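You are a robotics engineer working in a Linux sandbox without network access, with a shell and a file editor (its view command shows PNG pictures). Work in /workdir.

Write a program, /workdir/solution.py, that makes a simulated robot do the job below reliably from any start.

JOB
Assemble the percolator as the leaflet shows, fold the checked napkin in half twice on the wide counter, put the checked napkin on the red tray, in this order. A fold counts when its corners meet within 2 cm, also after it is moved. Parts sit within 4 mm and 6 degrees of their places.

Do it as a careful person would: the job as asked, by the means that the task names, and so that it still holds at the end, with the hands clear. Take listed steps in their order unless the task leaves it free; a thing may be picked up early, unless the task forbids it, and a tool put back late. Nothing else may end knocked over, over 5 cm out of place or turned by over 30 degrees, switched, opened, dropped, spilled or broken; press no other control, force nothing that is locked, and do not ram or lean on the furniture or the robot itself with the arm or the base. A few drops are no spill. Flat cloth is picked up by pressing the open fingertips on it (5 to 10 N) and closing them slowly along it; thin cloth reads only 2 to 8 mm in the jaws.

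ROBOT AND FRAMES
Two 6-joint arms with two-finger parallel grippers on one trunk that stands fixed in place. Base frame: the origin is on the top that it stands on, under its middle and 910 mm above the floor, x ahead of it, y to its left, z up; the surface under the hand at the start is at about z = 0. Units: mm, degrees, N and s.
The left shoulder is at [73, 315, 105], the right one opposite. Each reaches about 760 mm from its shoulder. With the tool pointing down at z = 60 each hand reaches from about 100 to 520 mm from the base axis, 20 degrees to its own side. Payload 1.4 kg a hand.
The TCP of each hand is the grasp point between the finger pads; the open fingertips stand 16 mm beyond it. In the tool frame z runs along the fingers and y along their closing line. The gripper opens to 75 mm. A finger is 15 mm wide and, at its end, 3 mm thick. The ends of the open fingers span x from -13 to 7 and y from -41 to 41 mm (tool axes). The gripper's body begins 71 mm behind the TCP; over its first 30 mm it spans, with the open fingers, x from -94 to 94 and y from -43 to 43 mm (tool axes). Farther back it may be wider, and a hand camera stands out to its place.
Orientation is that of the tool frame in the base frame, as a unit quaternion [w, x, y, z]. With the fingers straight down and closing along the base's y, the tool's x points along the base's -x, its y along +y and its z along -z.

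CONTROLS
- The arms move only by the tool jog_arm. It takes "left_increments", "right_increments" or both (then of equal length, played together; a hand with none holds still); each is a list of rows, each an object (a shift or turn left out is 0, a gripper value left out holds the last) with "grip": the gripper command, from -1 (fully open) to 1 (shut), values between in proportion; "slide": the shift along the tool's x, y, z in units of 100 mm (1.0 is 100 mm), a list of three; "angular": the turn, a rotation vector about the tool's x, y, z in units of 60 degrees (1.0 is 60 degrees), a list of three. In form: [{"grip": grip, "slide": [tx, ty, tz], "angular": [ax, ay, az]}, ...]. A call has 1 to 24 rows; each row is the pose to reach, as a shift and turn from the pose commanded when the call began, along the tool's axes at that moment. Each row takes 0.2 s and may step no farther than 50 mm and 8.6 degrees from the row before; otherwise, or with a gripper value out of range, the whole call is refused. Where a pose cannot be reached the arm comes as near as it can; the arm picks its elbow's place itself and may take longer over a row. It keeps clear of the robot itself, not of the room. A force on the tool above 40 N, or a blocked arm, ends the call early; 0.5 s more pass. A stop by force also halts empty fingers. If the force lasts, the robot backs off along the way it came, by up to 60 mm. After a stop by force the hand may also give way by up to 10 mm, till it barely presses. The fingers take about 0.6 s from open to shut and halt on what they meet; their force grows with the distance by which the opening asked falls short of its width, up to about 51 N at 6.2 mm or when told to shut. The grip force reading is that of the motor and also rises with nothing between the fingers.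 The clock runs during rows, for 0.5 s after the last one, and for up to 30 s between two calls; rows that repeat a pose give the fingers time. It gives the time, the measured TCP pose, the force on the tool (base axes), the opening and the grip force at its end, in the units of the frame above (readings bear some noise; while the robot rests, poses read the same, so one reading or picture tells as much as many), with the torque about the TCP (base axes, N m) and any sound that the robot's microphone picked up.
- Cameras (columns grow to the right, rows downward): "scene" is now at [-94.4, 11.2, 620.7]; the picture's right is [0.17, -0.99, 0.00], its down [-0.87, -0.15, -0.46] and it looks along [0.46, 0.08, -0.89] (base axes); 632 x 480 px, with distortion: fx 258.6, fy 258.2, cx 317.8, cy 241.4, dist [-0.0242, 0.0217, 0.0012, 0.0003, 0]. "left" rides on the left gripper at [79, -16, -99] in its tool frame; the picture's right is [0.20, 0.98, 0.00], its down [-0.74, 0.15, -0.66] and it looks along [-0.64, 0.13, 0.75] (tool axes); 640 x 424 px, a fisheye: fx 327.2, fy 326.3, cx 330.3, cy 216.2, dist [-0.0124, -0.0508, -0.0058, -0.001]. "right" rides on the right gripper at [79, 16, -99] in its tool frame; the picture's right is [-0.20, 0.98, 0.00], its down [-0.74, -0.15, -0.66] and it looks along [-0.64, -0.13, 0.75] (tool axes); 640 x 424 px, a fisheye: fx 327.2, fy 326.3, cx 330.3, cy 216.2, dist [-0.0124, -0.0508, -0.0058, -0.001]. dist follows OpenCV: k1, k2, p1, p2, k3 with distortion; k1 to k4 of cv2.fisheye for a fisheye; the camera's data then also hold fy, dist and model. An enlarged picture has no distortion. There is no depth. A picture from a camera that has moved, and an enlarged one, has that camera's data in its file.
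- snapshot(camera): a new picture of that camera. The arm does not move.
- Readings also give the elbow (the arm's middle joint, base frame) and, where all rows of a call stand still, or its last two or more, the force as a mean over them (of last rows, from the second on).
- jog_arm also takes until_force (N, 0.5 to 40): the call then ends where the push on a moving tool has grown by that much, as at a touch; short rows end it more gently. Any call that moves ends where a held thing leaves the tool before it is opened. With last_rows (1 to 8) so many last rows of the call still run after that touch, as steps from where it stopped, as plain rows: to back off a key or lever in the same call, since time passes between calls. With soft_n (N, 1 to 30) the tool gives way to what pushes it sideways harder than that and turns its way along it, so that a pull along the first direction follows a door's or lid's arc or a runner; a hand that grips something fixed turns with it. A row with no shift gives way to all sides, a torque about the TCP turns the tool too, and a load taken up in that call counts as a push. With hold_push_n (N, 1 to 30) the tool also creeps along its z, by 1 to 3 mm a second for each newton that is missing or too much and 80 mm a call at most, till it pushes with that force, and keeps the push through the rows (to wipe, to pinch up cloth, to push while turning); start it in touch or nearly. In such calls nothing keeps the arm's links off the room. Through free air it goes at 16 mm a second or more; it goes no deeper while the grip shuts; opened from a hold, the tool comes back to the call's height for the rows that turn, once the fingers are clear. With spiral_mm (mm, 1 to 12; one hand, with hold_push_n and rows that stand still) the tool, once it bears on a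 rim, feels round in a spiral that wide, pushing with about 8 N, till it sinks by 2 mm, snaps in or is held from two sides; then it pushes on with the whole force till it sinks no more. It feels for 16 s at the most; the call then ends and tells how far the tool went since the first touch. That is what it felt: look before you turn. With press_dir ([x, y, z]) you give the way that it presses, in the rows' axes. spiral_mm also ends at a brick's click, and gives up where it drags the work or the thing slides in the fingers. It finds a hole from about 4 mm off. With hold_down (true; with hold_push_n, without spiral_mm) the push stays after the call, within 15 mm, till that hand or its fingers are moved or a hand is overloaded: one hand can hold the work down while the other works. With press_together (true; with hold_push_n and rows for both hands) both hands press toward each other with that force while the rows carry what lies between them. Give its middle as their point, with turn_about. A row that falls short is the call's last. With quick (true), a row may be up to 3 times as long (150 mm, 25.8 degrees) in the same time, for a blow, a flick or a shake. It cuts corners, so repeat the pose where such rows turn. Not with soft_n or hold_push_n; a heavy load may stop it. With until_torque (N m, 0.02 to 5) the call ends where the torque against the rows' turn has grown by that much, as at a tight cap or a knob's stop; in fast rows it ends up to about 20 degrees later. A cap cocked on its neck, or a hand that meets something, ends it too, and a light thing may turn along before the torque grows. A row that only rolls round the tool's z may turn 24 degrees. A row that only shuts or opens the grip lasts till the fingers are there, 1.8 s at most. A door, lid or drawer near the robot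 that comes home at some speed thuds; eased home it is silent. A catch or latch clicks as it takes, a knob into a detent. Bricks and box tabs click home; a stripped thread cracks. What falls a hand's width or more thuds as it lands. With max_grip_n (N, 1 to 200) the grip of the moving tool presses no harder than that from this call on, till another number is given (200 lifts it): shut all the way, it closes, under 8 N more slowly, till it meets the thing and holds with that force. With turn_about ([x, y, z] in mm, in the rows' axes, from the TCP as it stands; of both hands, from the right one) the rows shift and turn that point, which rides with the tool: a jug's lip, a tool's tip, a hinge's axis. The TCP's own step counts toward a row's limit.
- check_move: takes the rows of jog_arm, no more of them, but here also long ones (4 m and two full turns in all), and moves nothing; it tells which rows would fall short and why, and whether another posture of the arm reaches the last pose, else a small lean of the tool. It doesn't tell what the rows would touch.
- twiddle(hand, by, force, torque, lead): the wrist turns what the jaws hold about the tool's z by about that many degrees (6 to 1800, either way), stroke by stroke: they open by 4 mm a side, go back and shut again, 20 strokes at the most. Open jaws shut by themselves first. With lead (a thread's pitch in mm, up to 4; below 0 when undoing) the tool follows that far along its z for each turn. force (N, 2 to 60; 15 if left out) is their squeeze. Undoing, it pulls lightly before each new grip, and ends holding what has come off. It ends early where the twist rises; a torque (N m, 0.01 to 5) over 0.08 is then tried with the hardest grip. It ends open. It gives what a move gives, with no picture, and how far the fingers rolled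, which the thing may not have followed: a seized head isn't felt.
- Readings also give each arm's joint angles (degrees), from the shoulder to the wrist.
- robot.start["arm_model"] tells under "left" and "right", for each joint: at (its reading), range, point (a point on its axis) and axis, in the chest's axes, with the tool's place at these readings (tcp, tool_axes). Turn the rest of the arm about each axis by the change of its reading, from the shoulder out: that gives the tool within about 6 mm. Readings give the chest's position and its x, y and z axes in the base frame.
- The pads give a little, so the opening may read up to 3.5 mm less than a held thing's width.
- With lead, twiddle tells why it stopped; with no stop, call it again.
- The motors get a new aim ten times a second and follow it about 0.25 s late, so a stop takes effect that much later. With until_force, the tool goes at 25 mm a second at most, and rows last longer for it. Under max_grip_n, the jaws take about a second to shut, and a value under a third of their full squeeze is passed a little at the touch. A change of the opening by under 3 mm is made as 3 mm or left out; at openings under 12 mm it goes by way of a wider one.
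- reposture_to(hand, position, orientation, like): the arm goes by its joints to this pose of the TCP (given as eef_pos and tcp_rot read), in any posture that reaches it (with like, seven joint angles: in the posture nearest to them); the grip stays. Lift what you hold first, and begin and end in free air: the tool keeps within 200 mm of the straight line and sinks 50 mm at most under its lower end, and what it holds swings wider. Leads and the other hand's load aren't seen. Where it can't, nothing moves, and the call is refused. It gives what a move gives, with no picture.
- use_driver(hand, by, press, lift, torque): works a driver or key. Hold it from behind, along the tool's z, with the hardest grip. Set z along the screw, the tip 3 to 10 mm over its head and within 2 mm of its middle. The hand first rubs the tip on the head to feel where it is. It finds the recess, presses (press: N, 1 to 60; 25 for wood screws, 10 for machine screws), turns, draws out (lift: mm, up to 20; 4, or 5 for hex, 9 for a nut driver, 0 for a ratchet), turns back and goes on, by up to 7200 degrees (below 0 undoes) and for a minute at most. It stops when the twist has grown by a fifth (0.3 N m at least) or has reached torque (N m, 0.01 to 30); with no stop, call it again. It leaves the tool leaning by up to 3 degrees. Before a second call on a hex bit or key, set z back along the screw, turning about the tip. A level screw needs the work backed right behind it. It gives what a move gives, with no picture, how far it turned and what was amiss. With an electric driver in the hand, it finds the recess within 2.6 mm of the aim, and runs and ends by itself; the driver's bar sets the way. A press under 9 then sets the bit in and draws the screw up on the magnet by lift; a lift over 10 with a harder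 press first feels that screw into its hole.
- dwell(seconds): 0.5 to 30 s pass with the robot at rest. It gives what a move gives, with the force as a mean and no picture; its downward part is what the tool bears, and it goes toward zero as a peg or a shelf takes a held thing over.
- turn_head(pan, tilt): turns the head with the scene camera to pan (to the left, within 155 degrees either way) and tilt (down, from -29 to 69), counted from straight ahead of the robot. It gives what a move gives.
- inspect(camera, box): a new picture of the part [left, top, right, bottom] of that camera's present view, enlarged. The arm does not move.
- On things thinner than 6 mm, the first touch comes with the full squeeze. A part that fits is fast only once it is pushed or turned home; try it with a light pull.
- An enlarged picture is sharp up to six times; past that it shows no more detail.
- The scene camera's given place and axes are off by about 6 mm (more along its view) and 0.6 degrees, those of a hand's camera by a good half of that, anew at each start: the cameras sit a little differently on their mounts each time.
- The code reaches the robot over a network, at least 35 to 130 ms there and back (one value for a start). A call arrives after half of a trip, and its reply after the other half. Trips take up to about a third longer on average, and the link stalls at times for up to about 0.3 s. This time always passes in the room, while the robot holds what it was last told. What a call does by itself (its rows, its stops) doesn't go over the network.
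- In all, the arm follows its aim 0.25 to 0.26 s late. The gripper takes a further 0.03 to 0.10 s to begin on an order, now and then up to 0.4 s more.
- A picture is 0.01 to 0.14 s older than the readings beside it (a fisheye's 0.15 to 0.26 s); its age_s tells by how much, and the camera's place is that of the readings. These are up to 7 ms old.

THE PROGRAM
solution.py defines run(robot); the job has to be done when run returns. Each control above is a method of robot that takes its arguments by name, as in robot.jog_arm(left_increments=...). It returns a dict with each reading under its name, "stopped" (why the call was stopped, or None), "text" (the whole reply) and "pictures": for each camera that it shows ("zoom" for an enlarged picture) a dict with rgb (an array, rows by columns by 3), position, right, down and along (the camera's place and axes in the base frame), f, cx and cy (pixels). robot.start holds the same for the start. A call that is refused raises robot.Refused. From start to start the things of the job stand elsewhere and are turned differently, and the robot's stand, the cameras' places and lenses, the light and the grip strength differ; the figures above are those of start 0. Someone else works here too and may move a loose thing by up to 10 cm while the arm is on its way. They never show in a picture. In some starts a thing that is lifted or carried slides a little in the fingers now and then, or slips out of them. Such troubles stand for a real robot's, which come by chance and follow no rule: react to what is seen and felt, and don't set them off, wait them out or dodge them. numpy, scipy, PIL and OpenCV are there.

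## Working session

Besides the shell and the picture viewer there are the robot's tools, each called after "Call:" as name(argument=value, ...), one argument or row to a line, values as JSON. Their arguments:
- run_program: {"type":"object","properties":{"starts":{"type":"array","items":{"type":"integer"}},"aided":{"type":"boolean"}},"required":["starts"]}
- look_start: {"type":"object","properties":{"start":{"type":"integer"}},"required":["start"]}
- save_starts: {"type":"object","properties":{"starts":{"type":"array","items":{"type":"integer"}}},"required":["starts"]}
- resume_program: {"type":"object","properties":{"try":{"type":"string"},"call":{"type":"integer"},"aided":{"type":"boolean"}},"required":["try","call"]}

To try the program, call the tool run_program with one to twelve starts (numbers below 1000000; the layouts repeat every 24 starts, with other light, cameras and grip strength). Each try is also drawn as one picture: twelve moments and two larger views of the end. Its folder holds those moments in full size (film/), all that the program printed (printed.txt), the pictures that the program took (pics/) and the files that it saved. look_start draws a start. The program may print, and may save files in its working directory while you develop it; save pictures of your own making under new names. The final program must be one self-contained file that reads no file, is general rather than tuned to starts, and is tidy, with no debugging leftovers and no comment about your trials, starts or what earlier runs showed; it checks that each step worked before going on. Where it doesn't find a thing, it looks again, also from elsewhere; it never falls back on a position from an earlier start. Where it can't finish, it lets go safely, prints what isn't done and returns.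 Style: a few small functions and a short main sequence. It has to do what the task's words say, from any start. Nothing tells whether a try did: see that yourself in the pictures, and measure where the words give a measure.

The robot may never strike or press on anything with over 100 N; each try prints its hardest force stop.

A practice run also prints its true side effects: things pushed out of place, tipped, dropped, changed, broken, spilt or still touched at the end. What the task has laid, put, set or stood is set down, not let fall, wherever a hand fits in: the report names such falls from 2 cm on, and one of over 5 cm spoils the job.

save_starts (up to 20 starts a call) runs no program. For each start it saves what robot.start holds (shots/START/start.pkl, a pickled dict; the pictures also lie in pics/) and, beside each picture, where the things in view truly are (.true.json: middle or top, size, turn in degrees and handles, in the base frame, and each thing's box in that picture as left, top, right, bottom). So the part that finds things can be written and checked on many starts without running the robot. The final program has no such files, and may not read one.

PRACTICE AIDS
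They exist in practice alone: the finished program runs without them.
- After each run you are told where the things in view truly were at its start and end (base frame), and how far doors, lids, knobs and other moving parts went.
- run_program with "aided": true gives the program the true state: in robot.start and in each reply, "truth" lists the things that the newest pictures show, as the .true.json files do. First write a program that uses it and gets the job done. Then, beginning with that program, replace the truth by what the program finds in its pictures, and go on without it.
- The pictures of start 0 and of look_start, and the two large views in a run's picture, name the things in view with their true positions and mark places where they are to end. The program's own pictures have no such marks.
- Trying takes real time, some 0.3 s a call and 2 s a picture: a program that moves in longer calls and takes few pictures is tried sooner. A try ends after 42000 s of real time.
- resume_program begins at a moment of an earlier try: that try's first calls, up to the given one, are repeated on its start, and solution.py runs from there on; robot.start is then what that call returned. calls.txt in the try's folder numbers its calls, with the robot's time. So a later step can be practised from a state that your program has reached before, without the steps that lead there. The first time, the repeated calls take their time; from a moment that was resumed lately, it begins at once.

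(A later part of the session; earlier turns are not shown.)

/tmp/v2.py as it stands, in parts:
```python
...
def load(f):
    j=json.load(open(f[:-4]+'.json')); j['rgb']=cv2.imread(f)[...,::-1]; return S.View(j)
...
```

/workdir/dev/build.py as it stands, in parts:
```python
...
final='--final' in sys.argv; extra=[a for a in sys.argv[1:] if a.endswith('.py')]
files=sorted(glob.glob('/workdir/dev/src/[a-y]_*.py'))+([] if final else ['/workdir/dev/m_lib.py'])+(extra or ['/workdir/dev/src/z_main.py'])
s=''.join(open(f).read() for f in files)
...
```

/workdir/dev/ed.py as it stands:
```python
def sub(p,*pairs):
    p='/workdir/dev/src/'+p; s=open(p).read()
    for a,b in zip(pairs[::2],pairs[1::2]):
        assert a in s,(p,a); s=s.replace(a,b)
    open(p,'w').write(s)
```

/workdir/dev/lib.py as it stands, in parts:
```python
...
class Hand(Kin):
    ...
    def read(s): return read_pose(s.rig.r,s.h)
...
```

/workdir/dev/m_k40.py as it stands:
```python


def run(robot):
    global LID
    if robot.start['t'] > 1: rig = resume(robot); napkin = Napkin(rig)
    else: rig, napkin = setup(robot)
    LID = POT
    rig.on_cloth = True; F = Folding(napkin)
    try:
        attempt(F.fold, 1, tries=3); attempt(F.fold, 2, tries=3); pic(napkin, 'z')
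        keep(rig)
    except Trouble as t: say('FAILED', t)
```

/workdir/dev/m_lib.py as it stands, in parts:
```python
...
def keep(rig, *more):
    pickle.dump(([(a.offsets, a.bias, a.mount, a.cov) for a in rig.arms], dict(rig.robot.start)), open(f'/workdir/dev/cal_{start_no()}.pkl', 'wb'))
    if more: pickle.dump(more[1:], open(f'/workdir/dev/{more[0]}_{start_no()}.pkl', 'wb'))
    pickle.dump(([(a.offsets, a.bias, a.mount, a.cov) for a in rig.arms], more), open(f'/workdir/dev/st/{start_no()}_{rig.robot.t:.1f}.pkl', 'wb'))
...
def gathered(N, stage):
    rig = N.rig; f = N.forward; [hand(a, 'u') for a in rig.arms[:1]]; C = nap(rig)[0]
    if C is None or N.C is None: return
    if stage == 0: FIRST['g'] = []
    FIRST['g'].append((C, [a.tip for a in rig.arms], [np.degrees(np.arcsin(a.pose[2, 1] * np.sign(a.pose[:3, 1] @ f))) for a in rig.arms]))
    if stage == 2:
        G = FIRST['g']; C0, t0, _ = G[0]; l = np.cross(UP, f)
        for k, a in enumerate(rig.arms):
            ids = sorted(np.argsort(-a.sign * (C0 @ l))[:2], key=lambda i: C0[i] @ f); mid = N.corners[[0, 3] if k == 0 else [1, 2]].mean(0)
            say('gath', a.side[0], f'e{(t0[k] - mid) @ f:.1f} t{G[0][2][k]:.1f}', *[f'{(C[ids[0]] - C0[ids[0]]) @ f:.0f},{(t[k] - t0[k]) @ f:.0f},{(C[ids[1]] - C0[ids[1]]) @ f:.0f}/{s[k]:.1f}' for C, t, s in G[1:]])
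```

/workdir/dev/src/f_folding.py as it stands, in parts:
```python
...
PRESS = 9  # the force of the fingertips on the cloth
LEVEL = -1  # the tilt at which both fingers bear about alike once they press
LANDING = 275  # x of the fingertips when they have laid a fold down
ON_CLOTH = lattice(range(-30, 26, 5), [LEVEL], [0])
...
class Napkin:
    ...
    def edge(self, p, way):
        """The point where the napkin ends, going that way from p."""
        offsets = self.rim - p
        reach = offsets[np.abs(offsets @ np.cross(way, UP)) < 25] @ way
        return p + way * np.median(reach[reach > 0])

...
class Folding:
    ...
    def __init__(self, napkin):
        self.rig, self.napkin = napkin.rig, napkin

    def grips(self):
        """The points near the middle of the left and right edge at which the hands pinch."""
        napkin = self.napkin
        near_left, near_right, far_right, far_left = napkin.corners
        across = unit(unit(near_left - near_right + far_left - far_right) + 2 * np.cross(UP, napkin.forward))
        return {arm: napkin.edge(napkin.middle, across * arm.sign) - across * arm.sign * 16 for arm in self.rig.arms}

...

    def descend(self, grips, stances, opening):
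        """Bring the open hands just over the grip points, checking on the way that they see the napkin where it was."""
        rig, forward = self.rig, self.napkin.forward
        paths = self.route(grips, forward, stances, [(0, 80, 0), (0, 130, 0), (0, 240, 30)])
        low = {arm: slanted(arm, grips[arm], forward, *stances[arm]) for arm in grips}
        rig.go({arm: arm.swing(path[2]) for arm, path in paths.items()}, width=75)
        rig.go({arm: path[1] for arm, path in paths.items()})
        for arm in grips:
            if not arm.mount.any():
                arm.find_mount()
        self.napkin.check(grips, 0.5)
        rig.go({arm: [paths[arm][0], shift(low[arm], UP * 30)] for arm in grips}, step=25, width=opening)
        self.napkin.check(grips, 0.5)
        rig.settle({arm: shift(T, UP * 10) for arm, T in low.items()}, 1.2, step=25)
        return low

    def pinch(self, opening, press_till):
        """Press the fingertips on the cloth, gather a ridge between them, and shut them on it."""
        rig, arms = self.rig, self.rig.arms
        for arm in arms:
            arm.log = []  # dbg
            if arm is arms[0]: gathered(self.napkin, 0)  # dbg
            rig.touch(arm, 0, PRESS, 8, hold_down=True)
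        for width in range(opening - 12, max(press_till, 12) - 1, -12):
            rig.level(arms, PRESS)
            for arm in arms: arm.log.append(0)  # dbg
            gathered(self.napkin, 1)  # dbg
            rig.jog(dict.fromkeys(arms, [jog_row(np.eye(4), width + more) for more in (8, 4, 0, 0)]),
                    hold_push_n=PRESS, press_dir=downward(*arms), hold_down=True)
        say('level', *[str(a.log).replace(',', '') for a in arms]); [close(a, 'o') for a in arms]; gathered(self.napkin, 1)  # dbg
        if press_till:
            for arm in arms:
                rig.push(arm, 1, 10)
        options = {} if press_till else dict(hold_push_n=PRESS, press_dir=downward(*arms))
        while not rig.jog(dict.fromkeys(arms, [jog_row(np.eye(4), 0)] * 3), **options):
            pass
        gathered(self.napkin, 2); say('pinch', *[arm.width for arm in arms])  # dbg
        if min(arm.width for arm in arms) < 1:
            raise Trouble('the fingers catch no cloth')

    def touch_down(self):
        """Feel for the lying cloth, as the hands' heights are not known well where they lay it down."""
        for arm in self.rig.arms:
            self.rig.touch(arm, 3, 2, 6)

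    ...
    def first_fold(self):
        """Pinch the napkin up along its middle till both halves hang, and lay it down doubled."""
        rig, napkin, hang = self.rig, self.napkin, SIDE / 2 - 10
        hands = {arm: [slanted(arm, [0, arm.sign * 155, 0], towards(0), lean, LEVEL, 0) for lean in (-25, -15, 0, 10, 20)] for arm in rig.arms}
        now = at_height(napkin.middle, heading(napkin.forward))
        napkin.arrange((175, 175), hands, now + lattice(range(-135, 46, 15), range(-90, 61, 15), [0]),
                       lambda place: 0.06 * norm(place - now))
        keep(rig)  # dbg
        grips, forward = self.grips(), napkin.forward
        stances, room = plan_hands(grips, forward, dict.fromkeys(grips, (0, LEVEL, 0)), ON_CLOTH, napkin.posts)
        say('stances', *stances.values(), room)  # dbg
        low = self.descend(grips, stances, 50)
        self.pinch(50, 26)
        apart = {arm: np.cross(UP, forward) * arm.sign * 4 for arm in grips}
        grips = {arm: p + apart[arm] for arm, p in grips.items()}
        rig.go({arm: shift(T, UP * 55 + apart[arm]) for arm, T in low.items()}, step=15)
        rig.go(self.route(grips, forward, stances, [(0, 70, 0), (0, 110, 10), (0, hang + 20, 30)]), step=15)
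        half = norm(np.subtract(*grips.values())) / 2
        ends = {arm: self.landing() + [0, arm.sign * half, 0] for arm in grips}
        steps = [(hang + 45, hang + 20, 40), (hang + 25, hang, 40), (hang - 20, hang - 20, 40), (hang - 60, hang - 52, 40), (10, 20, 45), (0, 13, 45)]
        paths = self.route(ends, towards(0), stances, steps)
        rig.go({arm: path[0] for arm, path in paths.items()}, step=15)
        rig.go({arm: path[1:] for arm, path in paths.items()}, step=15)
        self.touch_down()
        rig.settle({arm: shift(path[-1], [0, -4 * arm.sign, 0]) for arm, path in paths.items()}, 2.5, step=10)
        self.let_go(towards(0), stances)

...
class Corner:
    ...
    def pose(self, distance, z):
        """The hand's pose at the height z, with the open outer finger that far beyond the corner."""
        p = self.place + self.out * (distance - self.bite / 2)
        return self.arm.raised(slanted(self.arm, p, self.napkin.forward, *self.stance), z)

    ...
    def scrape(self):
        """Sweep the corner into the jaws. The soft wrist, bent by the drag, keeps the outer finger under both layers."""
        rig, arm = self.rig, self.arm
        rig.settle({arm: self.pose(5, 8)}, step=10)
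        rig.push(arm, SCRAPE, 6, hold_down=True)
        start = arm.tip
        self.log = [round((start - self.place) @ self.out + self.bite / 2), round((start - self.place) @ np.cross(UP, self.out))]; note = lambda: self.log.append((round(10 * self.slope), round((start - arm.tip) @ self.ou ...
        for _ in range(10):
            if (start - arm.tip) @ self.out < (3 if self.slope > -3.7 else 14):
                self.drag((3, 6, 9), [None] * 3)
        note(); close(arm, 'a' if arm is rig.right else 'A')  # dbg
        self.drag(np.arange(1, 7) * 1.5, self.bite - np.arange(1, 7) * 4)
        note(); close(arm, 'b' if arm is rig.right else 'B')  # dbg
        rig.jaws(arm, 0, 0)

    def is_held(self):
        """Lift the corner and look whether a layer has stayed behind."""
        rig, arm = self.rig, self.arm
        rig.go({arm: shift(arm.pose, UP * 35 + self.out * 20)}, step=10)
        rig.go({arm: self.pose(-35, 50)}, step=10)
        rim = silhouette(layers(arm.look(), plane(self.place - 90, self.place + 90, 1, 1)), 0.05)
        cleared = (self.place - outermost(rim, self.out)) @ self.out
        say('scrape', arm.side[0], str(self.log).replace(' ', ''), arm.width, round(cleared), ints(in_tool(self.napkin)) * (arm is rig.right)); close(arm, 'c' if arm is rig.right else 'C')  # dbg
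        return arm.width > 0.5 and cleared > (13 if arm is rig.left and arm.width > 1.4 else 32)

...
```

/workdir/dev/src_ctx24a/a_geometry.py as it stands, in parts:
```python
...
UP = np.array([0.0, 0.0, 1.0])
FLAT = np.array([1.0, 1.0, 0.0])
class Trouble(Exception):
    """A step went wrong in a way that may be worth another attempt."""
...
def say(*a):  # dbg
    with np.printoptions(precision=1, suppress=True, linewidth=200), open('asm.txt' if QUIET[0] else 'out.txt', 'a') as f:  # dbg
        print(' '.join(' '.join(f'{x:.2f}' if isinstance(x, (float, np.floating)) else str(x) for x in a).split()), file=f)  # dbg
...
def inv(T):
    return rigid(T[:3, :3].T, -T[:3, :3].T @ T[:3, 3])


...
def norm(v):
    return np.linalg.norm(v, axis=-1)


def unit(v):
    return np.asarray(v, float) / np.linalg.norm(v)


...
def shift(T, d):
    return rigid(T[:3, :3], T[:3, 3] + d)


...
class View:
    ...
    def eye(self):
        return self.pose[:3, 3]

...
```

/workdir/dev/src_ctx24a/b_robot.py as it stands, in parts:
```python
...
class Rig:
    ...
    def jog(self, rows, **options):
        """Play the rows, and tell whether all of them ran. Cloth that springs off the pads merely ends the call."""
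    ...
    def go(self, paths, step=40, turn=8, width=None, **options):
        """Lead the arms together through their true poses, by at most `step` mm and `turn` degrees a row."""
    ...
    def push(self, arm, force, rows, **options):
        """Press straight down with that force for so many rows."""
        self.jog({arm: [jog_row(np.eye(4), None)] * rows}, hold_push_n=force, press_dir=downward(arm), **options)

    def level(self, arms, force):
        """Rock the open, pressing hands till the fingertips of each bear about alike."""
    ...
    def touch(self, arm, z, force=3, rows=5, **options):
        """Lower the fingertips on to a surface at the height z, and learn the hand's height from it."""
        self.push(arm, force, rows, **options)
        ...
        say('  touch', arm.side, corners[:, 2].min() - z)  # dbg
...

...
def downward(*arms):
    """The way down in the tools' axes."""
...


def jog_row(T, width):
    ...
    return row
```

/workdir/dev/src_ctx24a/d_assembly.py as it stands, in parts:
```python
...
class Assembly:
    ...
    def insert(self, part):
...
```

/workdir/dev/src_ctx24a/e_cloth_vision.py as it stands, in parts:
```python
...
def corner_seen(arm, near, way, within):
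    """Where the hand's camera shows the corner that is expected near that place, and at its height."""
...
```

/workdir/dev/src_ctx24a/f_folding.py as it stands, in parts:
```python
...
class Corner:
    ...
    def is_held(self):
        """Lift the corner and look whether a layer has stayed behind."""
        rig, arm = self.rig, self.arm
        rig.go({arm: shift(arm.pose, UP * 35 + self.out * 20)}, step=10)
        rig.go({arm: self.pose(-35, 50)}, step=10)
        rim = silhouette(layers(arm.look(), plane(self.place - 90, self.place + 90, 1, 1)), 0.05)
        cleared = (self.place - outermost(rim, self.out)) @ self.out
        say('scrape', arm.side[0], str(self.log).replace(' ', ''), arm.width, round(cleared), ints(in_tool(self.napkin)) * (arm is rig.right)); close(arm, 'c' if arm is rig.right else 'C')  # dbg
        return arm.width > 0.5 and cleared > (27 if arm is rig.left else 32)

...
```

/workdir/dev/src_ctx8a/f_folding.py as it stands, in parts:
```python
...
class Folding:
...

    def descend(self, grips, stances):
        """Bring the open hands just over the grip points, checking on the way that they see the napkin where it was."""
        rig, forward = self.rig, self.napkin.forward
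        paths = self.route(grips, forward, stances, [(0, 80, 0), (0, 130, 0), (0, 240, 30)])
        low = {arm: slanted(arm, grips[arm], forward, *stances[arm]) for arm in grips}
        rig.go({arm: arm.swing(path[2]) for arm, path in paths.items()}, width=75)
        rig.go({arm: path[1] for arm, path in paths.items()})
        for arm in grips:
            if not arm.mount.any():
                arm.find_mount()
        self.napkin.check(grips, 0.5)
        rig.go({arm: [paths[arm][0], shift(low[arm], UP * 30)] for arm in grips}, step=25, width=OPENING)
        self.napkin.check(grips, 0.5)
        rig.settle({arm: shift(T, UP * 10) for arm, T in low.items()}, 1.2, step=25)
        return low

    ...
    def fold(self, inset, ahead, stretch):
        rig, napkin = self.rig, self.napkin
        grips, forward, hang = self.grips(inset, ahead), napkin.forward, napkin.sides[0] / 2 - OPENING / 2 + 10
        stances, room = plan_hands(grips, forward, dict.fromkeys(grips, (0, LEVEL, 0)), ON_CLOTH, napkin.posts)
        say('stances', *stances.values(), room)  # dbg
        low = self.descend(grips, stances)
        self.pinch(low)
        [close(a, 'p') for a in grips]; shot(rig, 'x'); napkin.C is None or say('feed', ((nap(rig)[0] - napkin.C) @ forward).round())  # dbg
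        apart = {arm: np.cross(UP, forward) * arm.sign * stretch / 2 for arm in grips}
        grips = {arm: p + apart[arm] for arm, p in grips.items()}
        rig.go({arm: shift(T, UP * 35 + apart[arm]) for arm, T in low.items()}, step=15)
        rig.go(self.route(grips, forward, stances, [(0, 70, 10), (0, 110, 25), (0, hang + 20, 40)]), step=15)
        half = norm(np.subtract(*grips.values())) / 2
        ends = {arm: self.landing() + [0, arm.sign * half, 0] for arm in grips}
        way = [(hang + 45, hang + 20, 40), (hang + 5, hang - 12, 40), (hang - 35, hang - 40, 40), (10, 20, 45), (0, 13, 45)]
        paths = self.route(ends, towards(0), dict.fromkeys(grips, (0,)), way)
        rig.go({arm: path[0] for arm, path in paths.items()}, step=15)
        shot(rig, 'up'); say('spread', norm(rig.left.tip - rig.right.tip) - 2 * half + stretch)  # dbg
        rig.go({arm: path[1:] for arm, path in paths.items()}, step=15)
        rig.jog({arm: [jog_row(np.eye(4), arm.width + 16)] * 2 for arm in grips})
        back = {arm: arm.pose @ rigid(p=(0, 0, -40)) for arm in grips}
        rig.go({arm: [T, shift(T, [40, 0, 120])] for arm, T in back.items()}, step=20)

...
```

```bash
cd /workdir && cat tags.py | head -20; python3 tags.py "L R z" 260 runs/166_start{207,214,167,168,206} ; for s in 207 214 167 168 206; do grep -h "^held\|^span\|^down\|^  p" runs/166_start$s/out.txt | cut -c1-110; grep "^look" runs/166_start$s/out.txt | tail -2 | cut -c1-120; done
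```

```text
import cv2,numpy as np,sys,glob
# tags.py "a b c:0 c:1" size dirs
tags=sys.argv[1].split(); S=int(sys.argv[2]); rows=[]
def g(im): return (255*(im/max(np.percentile(im,99),1)).clip(0,1)**.75).astype(np.uint8)
for d in sys.argv[3:]:
    ims=[]
    for t in tags:
        t,_,i=t.partition(':')
        try: im=cv2.imread(sorted(glob.glob(f'{d}/s*_{t}.jpg'))[int(i or -1)])
        except: im=np.zeros((480,632,3),np.uint8)
        im=im if im.shape[0]==260 else im[60:400,130:498] if t=='look' else im[60:440,110:522] if im.shape[0]==480 else im[:,90:550]
        ims.append(cv2.resize(g(im),(S,S*12//13),interpolation=cv2.INTER_AREA))
    r=np.hstack(ims); cv2.putText(r,d[5:],(2,14),0,.5,(0,255,255),1)
    n=-(-len(tags)*S//1950); k=-(-len(tags)//n); r=np.hstack([r,np.zeros((r.shape[0],(k*n-len(tags))*S,3),np.uint8)]); rows+=np.split(r,n,1)
cv2.imwrite('pics/m.png',np.vstack(rows))
held [[35,20,25],[38,13,18],[331,-8,0],[341,-8,1]] [37 23 21] [ 36 113 25] # 209
span 81 96 98 99+1.8
down [[216,-13,18],[215,-20,11],[236,-22,0],[259,-17,0]] [218 -11 14] # 232
look [ 289. -196.] -6 [348. 168.] gaps 11 10 [[-10,1],[-11,-2]] z 17 # 159
look [ 314. -249.] -27 [181. 184.] gaps 14 25 9 23 19 31 [[3,4],[6,1],[-17,-4],[8,-1]] z 32 # 241
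held [[40,3,29],[38,10,20],[330,1,0],[339,8,0]] [37 22 21] [ 23 112 23] # 217
span 75 102 105+0.4 106+1.1
down [[244,2,25],[242,7,15],[248,0,0],[270,10,0]] [243 16 15] # 258
look [ 296. -167.] 0 [343. 165.] gaps 11 11 [[-9,7],[-11,-2]] z 17 # 143
look [ 303. -189.] -20 [180. 177.] gaps 36 14 9 23 43 22 [[-11,0],[25,-1],[2,0],[-16,1]] z 28 # 267
held [[26,35,40],[40,10,27],[323,-61,0],[336,-57,1]] [38 60 21] [ 47 139 30] # 255
span 81+-0.3 99 102 103+0.9
down [[200,-21,31],[203,-54,21],[215,-70,0],[228,-63,0]] [195 -9 15] # 284
look [ 293. -181.] 0 [333. 153.] gaps 29 15 [[-14,4],[-17,-23]] z 23 # 180
look [ 345. -222.] -17 [163. 168.] gaps 44 39 37 13 16 11 [[-6,28],[10,-12],[-3,-9],[-1,-8]] z 34 # 293
held [[36,12,27],[36,11,16],[329,-2,0],[337,1,1]] [32 24 21] [ 55 115 15] # 201
span 79 91 94+0.3 94+3.3
down [[179,4,20],[175,3,9],[193,-3,0],[201,-3,0]] [175 12 15] # 221
look [ 296. -167.] -1 [337. 162.] gaps 11 10 [[-10,3],[-11,-1]] z 17 # 149
look [ 349. -162.] 7 [165. 167.] gaps 13 19 8 8 14 21 [[4,-2],[-2,0],[-10,2],[9,1]] z 28 # 230
held [[39,20,25],[38,20,19],[325,-13,0],[332,-13,1]] [40 23 20] [ 15 119 22] # 224
span 96+-0.3 111 113+0.7 115+0.9
down [[174,44,17],[171,45,11],[183,32,-1],[189,30,1]] [172 46 17] # 248
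look [ 301. -247.] -4 [353. 163.] gaps 7 7 [[-7,-1],[-7,0]] z 18 # 150
look [ 336. -254.] -9 [184. 176.] gaps 8 10 11 7 17 15 [[4,0],[4,-1],[-3,-2],[-5,2]] z 33 # 257
```

View /workdir/pics/m.png

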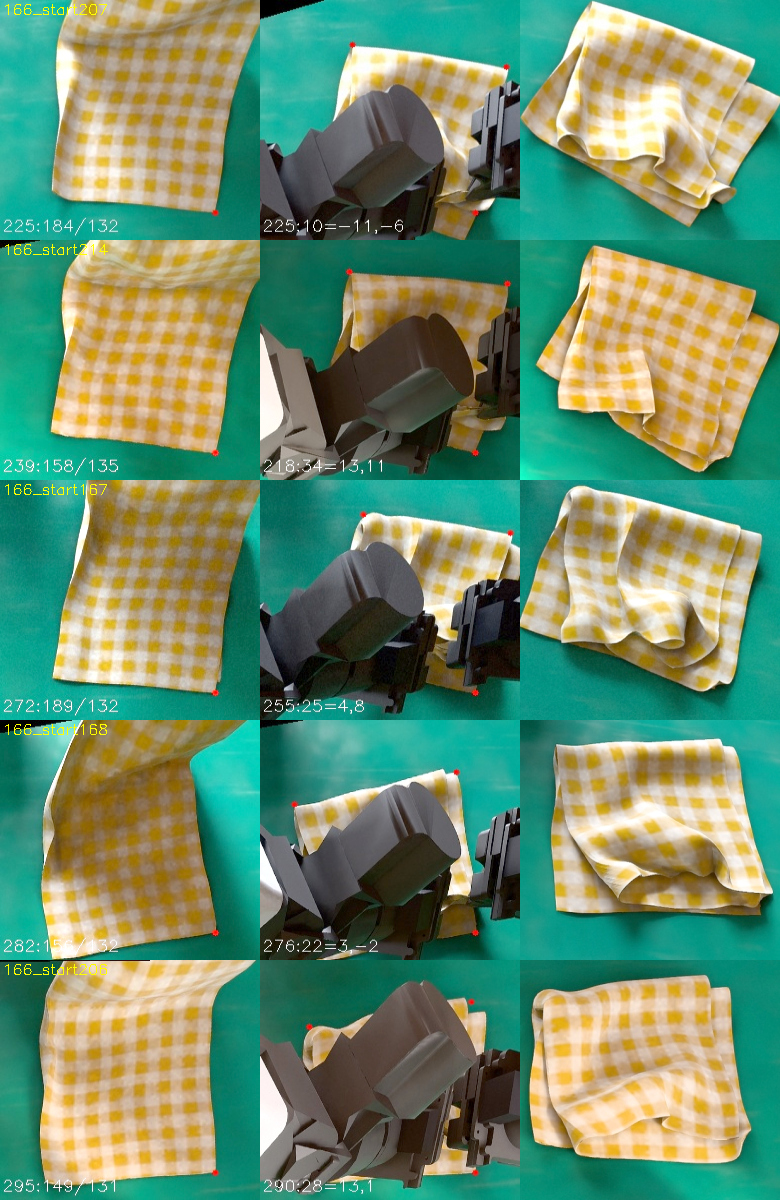

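```bash
cd /workdir && python3 tags.py "A B C L:0 L:1 d:1 z" 240 runs/166_start{207,214,168,206,160,170,213}; grep -h "^scrape l" runs/166_start{207,214,168,206,160,170,213}/out.txt
```

```text
scrape l [4,-1,(-35,5),(-61,32)] 1.70 20
scrape l [4,3,(-31,4),(-72,35)] 0.00 11
scrape l [4,3,(-31,3),(-57,25)] 2.30 33
scrape l [4,0,(-34,6),(-52,23)] 2.90 35
scrape l [5,-1,(-46,16),(-45,22)] 0.00 -18
scrape l [5,0,(-36,11),(-63,41)] 1.80 37
scrape l [5,-1,(-37,12),(-63,44)] 1.90 43
scrape l [2,1,(-32,10),(-59,42)] 2.00 42
scrape l [5,0,(-36,8),(-66,36)] 3.00 43
```

View /workdir/pics/m.png

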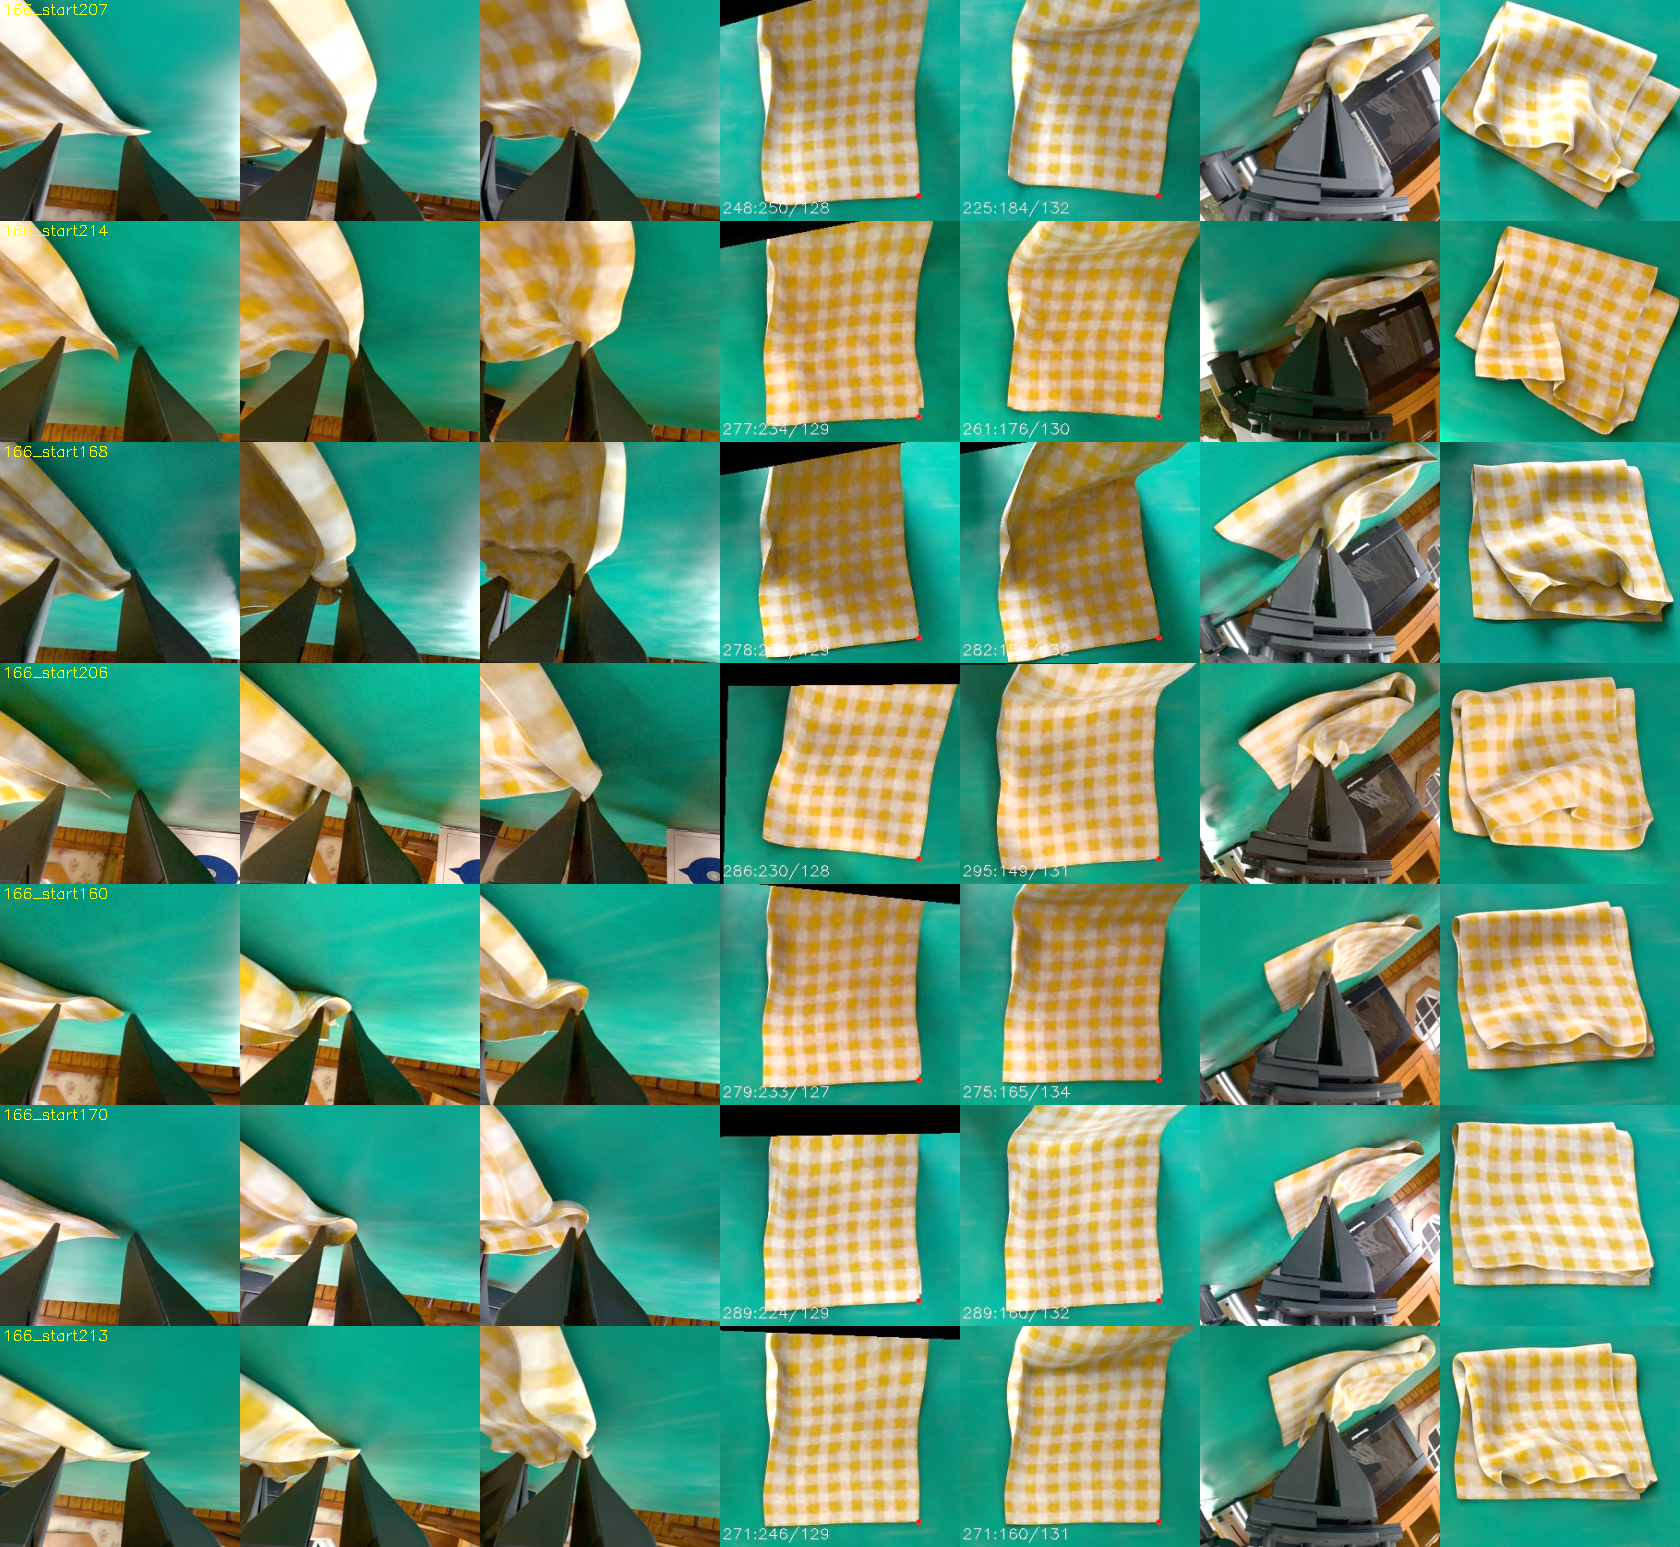

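```bash
cd /workdir && cat > /tmp/z2.py <<'E'
import json,glob,numpy as np,cv2,sys,re
for d in sorted(sum([glob.glob(f'runs/{n}_*') for n in sys.argv[2:]],[])):
    tags=sys.argv[1]
    ps=sorted(glob.glob(d+'/pics/*_zoom.png')); J=[json.load(open(p[:-3]+'json')) for p in ps]; ps,J=zip(*[(p,j) for p,j in zip(ps,J) if j['position'][2]<200])
    P=[cv2.resize(cv2.imread(p),(80,60),interpolation=cv2.INTER_AREA).astype(float) for p in ps]
    S=[l for l in open(d+'/out.txt').read().split('\n') if l.startswith('scrape '+('l' if tags=='AB' else 'r'))]
    for a,b,s in zip(sorted(glob.glob(d+f'/s*_{tags[0]}.jpg')),sorted(glob.glob(d+f'/s*_{tags[1]}.jpg')),S[:2]):
        o=[np.array(J[np.argmin([np.abs(p-cv2.resize(cv2.imread(u),(80,60),interpolation=cv2.INTER_AREA)).mean() for p in P])]['position']) for u in (a,b)]
        print(d[5:].replace('_start',':'),(o[1]-o[0]).round().astype(int),s[9:40])
E
python3 /tmp/z2.py AB 166 161
```

```text
161:168 [ -7 -25  -7] [4,-1,(-29,5),(-62,36)] 2.10 44
161:169 [-11 -26  -9] [6,0,(-25,6),(-58,40)] 1.90 45
161:170 [-11 -24  -6] [3,1,(-36,4),(-60,33)] 2.20 43
161:171 [-10 -18  -6] [6,-1,(-20,11),(-50,36)] 1.60 3
161:173 [ -6 -30  -8] [3,0,(-27,8),(-63,41)] 1.90 44
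161:174 [ -9 -28  -7] [5,-1,(-30,4),(-67,39)] 1.90 46
161:175 [ -7 -24  -9] [4,0,(-36,3),(-44,26)] 2.10 28
161:176 [ -8 -23  -6] [5,0,(-45,15),(-72,43)] 1.90 37
161:177 [ -8 -19  -5] [5,-2,(-33,11),(-57,35)] 1.90 3
161:183 [ -9 -24  -8] [3,0,(-30,4),(-54,32)] 1.40 32
161:191 [ -6 -26  -7] [5,1,(-34,5),(-66,36)] 1.80 38
166:160 [-13 -21  -6] [5,-1,(-37,12),(-63,44)] 1.90 4
166:167 [  0 -14  -4] [6,1,(-31,7),(-51,18)] 2.20 23
166:168 [ -4 -16  -4] [4,0,(-34,6),(-52,23)] 2.90 35
166:170 [ -7 -32 -11] [2,1,(-32,10),(-59,42)] 2.00 42
166:174 [ -6 -28  -7] [5,-1,(-31,4),(-61,35)] 1.60 40
166:194 [ -5 -27  -8] [2,2,(-27,11),(-54,37)] 2.70 34
166:205 [ -6 -16  -5] [5,0,(-29,4),(-54,21)] 1.90 40
166:206 [-3 -8 -3] [5,-1,(-46,16),(-45,22)] 0.00 -
166:206 [ -6 -28 -11] [5,0,(-36,11),(-63,41)] 1.80 37
166:207 [ -8 -22  -7] [4,-1,(-35,5),(-61,32)] 1.70 20
166:213 [-11 -23  -8] [5,0,(-36,8),(-66,36)] 3.00 43
166:214 [ -6 -28  -7] [4,3,(-31,4),(-72,35)] 0.00 11
166:214 [ -4 -21  -6] [4,3,(-31,3),(-57,25)] 2.30 33
```

```bash
cd /workdir && sed -n '1,/^def calibrate/p' dev/src/e_cloth_vision.py; grep -n -A12 "^def attempt" dev/src/*.py | cut -d- -f3-
```

```text
# ---------------------------------------------------------------- seeing the napkin

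Layers = namedtuple('Layers', 'grid shown cloth counter checks')


def disk(radius):
    return cv2.getStructuringElement(cv2.MORPH_ELLIPSE, (2 * round(radius) + 1,) * 2)


def layers(view, grid):
    """On a level grid: where anything shows, the checked cloth and the green counter, and the checks' contrast."""
    res = grid[1, 0, 0] - grid[0, 0, 0]
    image = view.top_down(grid)
    seen = np.isfinite(image).all(-1)
    r, g, b = np.moveaxis(np.nan_to_num(image) + 4, -1, 0)
    counter, yellow = (r < 0.7 * g) & (b < 1.1 * g) & seen, (g - b) / (g + b)
    dots = (yellow > 0.2) & (r > 0.9 * g) & (r < 1.7 * g) & (g > 50) & seen
    level = blur(g * dots, 20 / res) / (blur(dots, 20 / res) + 1e-6)
    cloth = (cv2.dilate(dots.astype(np.uint8), disk(12 / res)) > 0) & ~counter & (g > 0.7 * level) & seen
    share = blur(cloth, 12 / res) + 1e-6
    checks = (yellow - blur(yellow * cloth, 12 / res) / share) * cloth
    return Layers(grid, seen, cloth, counter, checks / np.sqrt(blur(checks ** 2, 12 / res) / share + 1e-3))


COUNTER = plane((60, -540), (660, 100), 1, 2)


def overview(rig, grid):
    """The layers as the scene camera shows them, with the hands out of its way."""
    rig.park()
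    view = rig.scene(grid[[0, -1], 0, 0], grid[0, [0, -1], 1])
    cv2.imwrite(f's{rig.robot.n:03d}_look.jpg', cv2.resize(view.rgb[..., ::-1].astype(np.uint8), (632, 480)))  # dbg
    return layers(view, grid)


def calibrate(arm, reference, sigma=0.5):
dev/src/a_geometry.py:20:def attempt(step, *arguments, tries):
    """Do a step, beginning it anew after trouble."""
    for left in reversed(range(tries)):
        try:
            return step(*arguments)
        except Trouble as trouble:
            say('TROUBLE', step.__name__, trouble)  # dbg
            if not left:
                raise
            print(f'Trying again: {trouble}')


QUIET = [0]  # dbg
```

```bash
cd /workdir && sed -n '/^def warm_up/,$p' dev/src/e_cloth_vision.py
```

```text
def warm_up(rig):
    """Learn the left arm's errors from two looks at the napkin."""
    arm = rig.left
    for hand in rig.arms:
        rig.rise(hand, 200)
    reference = overview(rig, COUNTER)
    poses = [tips_at(p, arm.bearing(p) + roll, 10) for p, roll in (([300, -60, 0], 15), ([330, -20, 0], -15))]
    rig.go({arm: arm.swing(arm.raised(poses[0], 260))}, width=75)
    for T in poses:
        rig.go({arm: arm.raised(T, 170)})
        if not arm.mount.any():
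            arm.find_mount()
        calibrate(arm, reference)
    rig.rise(arm, 250)


def silhouette(seen, share=1.0):
    """The points on the rim of the largest piece of cloth, and of those that have at least that share of its area."""
    mask = cv2.morphologyEx(seen.cloth.astype(np.uint8), cv2.MORPH_OPEN, disk(1))
    rims = cv2.findContours(mask, cv2.RETR_EXTERNAL, cv2.CHAIN_APPROX_NONE)[0]
    largest = max(map(cv2.contourArea, rims), default=0)
    if largest < 800:
        raise Trouble('the napkin is not in sight')
    rim = np.vstack([rim for rim in rims if cv2.contourArea(rim) >= share * largest])
    return seen.grid[rim[:, 0, 1], rim[:, 0, 0]] * FLAT


def outermost(rim, way):
    """The corner of the rim that points that way."""
    reach = rim @ way
    return rim[reach > reach.max() - 2].mean(0) + 2 * way


def corners_of(rim):
    """The near left, near right, far right and far left corner of an oblong rim; a hidden one is where its sides meet."""
    points = rim[:, :2].astype(np.float32)
    box = cv2.boxPoints(cv2.minAreaRect(points))
    yaw, sides = (heading(box[1] - box[0]) + 45) % 90 - 45, []
    for angle in (90, 180, 270, 0, 90):
        reach = rim @ towards(yaw + angle)
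        dx, dy, x, y = cv2.fitLine(points[reach > reach.max() - 25], cv2.DIST_WELSCH, 3, 0.01, 0.01)[:, 0]
        sides.append(np.array([[x, y, 0], [x + dx, y + dy, 0]]))
    ways = [towards(yaw + angle) for angle in (135, 225, 315, 45)]
    pairs = [(outermost(rim, way), crossing(sides[i:i + 2])) for i, way in enumerate(ways)]
    return np.array([met if (met - shown) @ way > 11 else shown for (shown, met), way in zip(pairs, ways)])


def stands_free(seen, corner, way):
    """Whether the counter shows beyond the corner, so that it is not where something hides the cloth."""
    near = norm(seen.grid - corner - way * 4) < 10
    return np.mean(seen.counter[near]) > 0.5 and np.mean((seen.counter | seen.cloth)[near]) > 0.85


def corner_seen(arm, near, way, within):
    """Where the hand's camera shows the corner that is expected near that place, and at its height."""
    seen = layers(arm.look(), plane(near - 70, near + 70, near[2] + 1, 0.5))
    corner = outermost(silhouette(seen, 0.1), way) + UP * near[2]
    if norm(corner - near) > within or np.mean((seen.shown & ~seen.cloth)[norm(seen.grid - corner - way * 4) < 8]) < 0.5:
        raise Trouble('the napkin is not where it was seen')
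    return corner


MAST = np.array([40.0, 0.0, 0.0])


def obstacles(rig):
    """Posts (place, radius, top) that stand for the pot, its knob, handle and spout, the mast, the microwave and its handle."""
    pot, view = find_pot(rig, LID)
    ways = circle([0, 0, 0], 1, 72)
    ring = view.top_down(np.array([pot + r * ways + UP * z for r, z in ((55, 100), (65, 100), (75, 95), (75, 80))])) + 4
    black = (ring.max(-1) < 0.6 * np.nanmedian(ring.max(-1))) & (ring[..., 0] > 0.5 * ring[..., 1])
    handle = ways[np.argmax(black.mean(0) + 0.2 * ways @ unit(pot - view.eye))]
    grid = plane((200, -700), (600, -350), 0, 2)
    red, green, _ = np.moveaxis(np.nan_to_num(rig.scene((200, 600), (-700, -350)).top_down(grid)), -1, 0)
    level = np.log(blur(np.maximum(green - red, 0), 1) + 8)
    front = grid[0, 3 + np.clip(level[:, 6:] - level[:, :-6], 0, 1).mean(0).argmax(), 1]
    return [(pot, 44, 118), (pot, 10, 150), (pot + 65 * handle, 15, 110), (pot - 50 * handle, 10, 118),
            (MAST, 30, 600), (np.array([330, front - 5000, 0]), 5000, 300), (np.array([295, front - 20, 0]), 70, 300)]
```

```bash
cd /workdir && cat > /tmp/e2.py <<'E'
import sys; sys.path.insert(0,'/workdir/dev')
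from ed import sub
P='/workdir/dev/src/f_folding.py'; s=open(P).read()
a=s.index('    def pinch(self'); b=s.index('    def touch_down')
new='''    def pinch(self):
        """Press the fingertips on the cloth, gather a ridge between them, and shut them on it."""
        rig, arms = self.rig, self.rig.arms
        span = rig.left.tip - rig.right.tip
        gathered(self.napkin, 0)  # dbg
        for arm in arms:
            arm.log = []  # dbg
            rig.touch(arm, 0, PRESS, 8, hold_down=True)
        for width in (RIDGE - 10, RIDGE - 20):
            rig.level(arms, PRESS)
            gathered(self.napkin, 1)  # dbg
            crept = np.clip(norm(span) - norm(rig.left.tip - rig.right.tip), 0, 10)  # the soft wrists give as they press
            apart = {arm: inv(arm.pose) @ shift(arm.pose, unit(span) * arm.sign * crept) for arm in arms}
            rig.jog({arm: [jog_row(apart[arm], width + more) for more in (10, 5, 0, 0)] for arm in arms},
                    hold_push_n=PRESS, press_dir=downward(*arms), hold_down=True)
        gathered(self.napkin, 1)  # dbg
        for arm in arms:
            rig.push(arm, 1, 10)
        while not rig.jog(dict.fromkeys(arms, [jog_row(np.eye(4), 0)] * 3)):
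            pass
        gathered(self.napkin, 1); say('pinch', *[arm.width for arm in arms])  # dbg

    def lopsided(self, arm):
        """By how much more cloth lies beyond the hand than before it; 0 if a corner does not show."""
        forward, outward = self.napkin.forward, np.cross(UP, self.napkin.forward) * arm.sign
        with suppress(Trouble):
            corners = [corner_seen(arm, arm.tip * FLAT + way * 130 + outward * 15, unit(way + outward), 45) for way in (forward, -forward)]
            return (sum(corners) - 2 * arm.tip) @ forward
        return 0

    def check_pinch(self, low):
        """Make sure that both hands hold the napkin at its middle; if not, put it down and smooth it out."""
        rig, errors = self.rig, {arm: self.lopsided(arm) for arm in low}
        gathered(self.napkin, 2); say('lopsided', *errors.values())  # dbg
        if any(abs(errors[arm]) > 19 or arm.width < 1 for arm in low):
            self.aim = {arm: self.aim[arm] + errors[arm] / 9 for arm in low}
            rig.go({arm: shift(T, UP * 4) for arm, T in low.items()}, step=10)
            for widths in ([None] * 5, [14], range(20, 76, 9)):
                rig.jog(dict.fromkeys(low, [jog_row(np.eye(4), width) for width in widths]), hold_push_n=PRESS, press_dir=downward(*low))
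            raise Trouble('the fingers miss the middle of the napkin')

'''
open(P,'w').write(s[:a]+new+s[b:])
sub('f_folding.py','''        low = self.descend(grips, stances, 50)
        self.pinch(50, 26)
''','''        low = self.descend(grips, stances)
        self.pinch()
''','def descend(self, grips, stances, opening):','def descend(self, grips, stances):','step=25, width=opening)','step=25, width=RIDGE)',
'''        rig.go({arm: shift(T, UP * 55 + apart[arm]) for arm, T in low.items()}, step=15)
''','''        rig.go({arm: shift(T, UP * 40 + apart[arm]) for arm, T in low.items()}, step=15)
        self.check_pinch(low)
''',
'LANDING = 275','RIDGE = 50  # the opening with which the middle of the napkin is pinched\nLANDING = 275',
'''        self.rig, self.napkin = napkin.rig, napkin

    def grips''','''        self.rig, self.napkin = napkin.rig, napkin
        self.aim = dict.fromkeys(self.rig.arms, 0)  # how far beyond the middle each hand pinches, after a lopsided pinch

    def grips''',
'unit(unit(near_left - near_right + far_left - far_right) + 2 * np.cross(UP, napkin.forward))','unit(2 * unit(near_left - near_right + far_left - far_right) + np.cross(UP, napkin.forward))',
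'return {arm: napkin.edge(napkin.middle, across * arm.sign) - across * arm.sign * 16 for arm in self.rig.arms}',
'return {arm: napkin.edge(napkin.middle + napkin.forward * aim, across * arm.sign) - across * arm.sign * 16 for arm, aim in self.aim.items()}',
"        p = self.place + self.out * (distance - self.bite / 2)\n","        p = self.place + self.out * (distance - self.bite / 2) + np.cross(UP, self.out) * ASIDE[self.arm.side]\n",
"LYING = ","ASIDE = {'left': 6, 'right': 0}  # how far left of the corner that begins, as a leaning hand creeps to the right\nLYING = ",
"cleared > (13 if arm is rig.left and arm.width > 1.4 else 32)","cleared > (27 if arm is rig.left else 32)",
"round((start - arm.tip) @ self.out)))  # dbg","round((start - arm.tip) @ self.out), round((arm.tip - self.place) @ np.cross(UP, self.out))))  # dbg")
s=open('/workdir/dev/m_lib.py').read()
s=s.replace("/{s[k]:.1f}' for C, t, s in G[1:]])","/{(t[k] - t0[k]) @ l * a.sign:.0f}' for C, t, s in G[1:]], 'asym', round((C[ids] - C0[ids]).sum(0) @ f - 2 * (a.tip - mid) @ f))")
open('/workdir/dev/m_lib.py','w').write(s)
E
python3 /tmp/e2.py; sed -i 's/attempt(F.fold, 2, tries=3)/attempt(F.fold, 2, tries=1)/' dev/m_k40.py; python3 dev/build.py dev/m_k40.py
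```

```text
1838 lines
```

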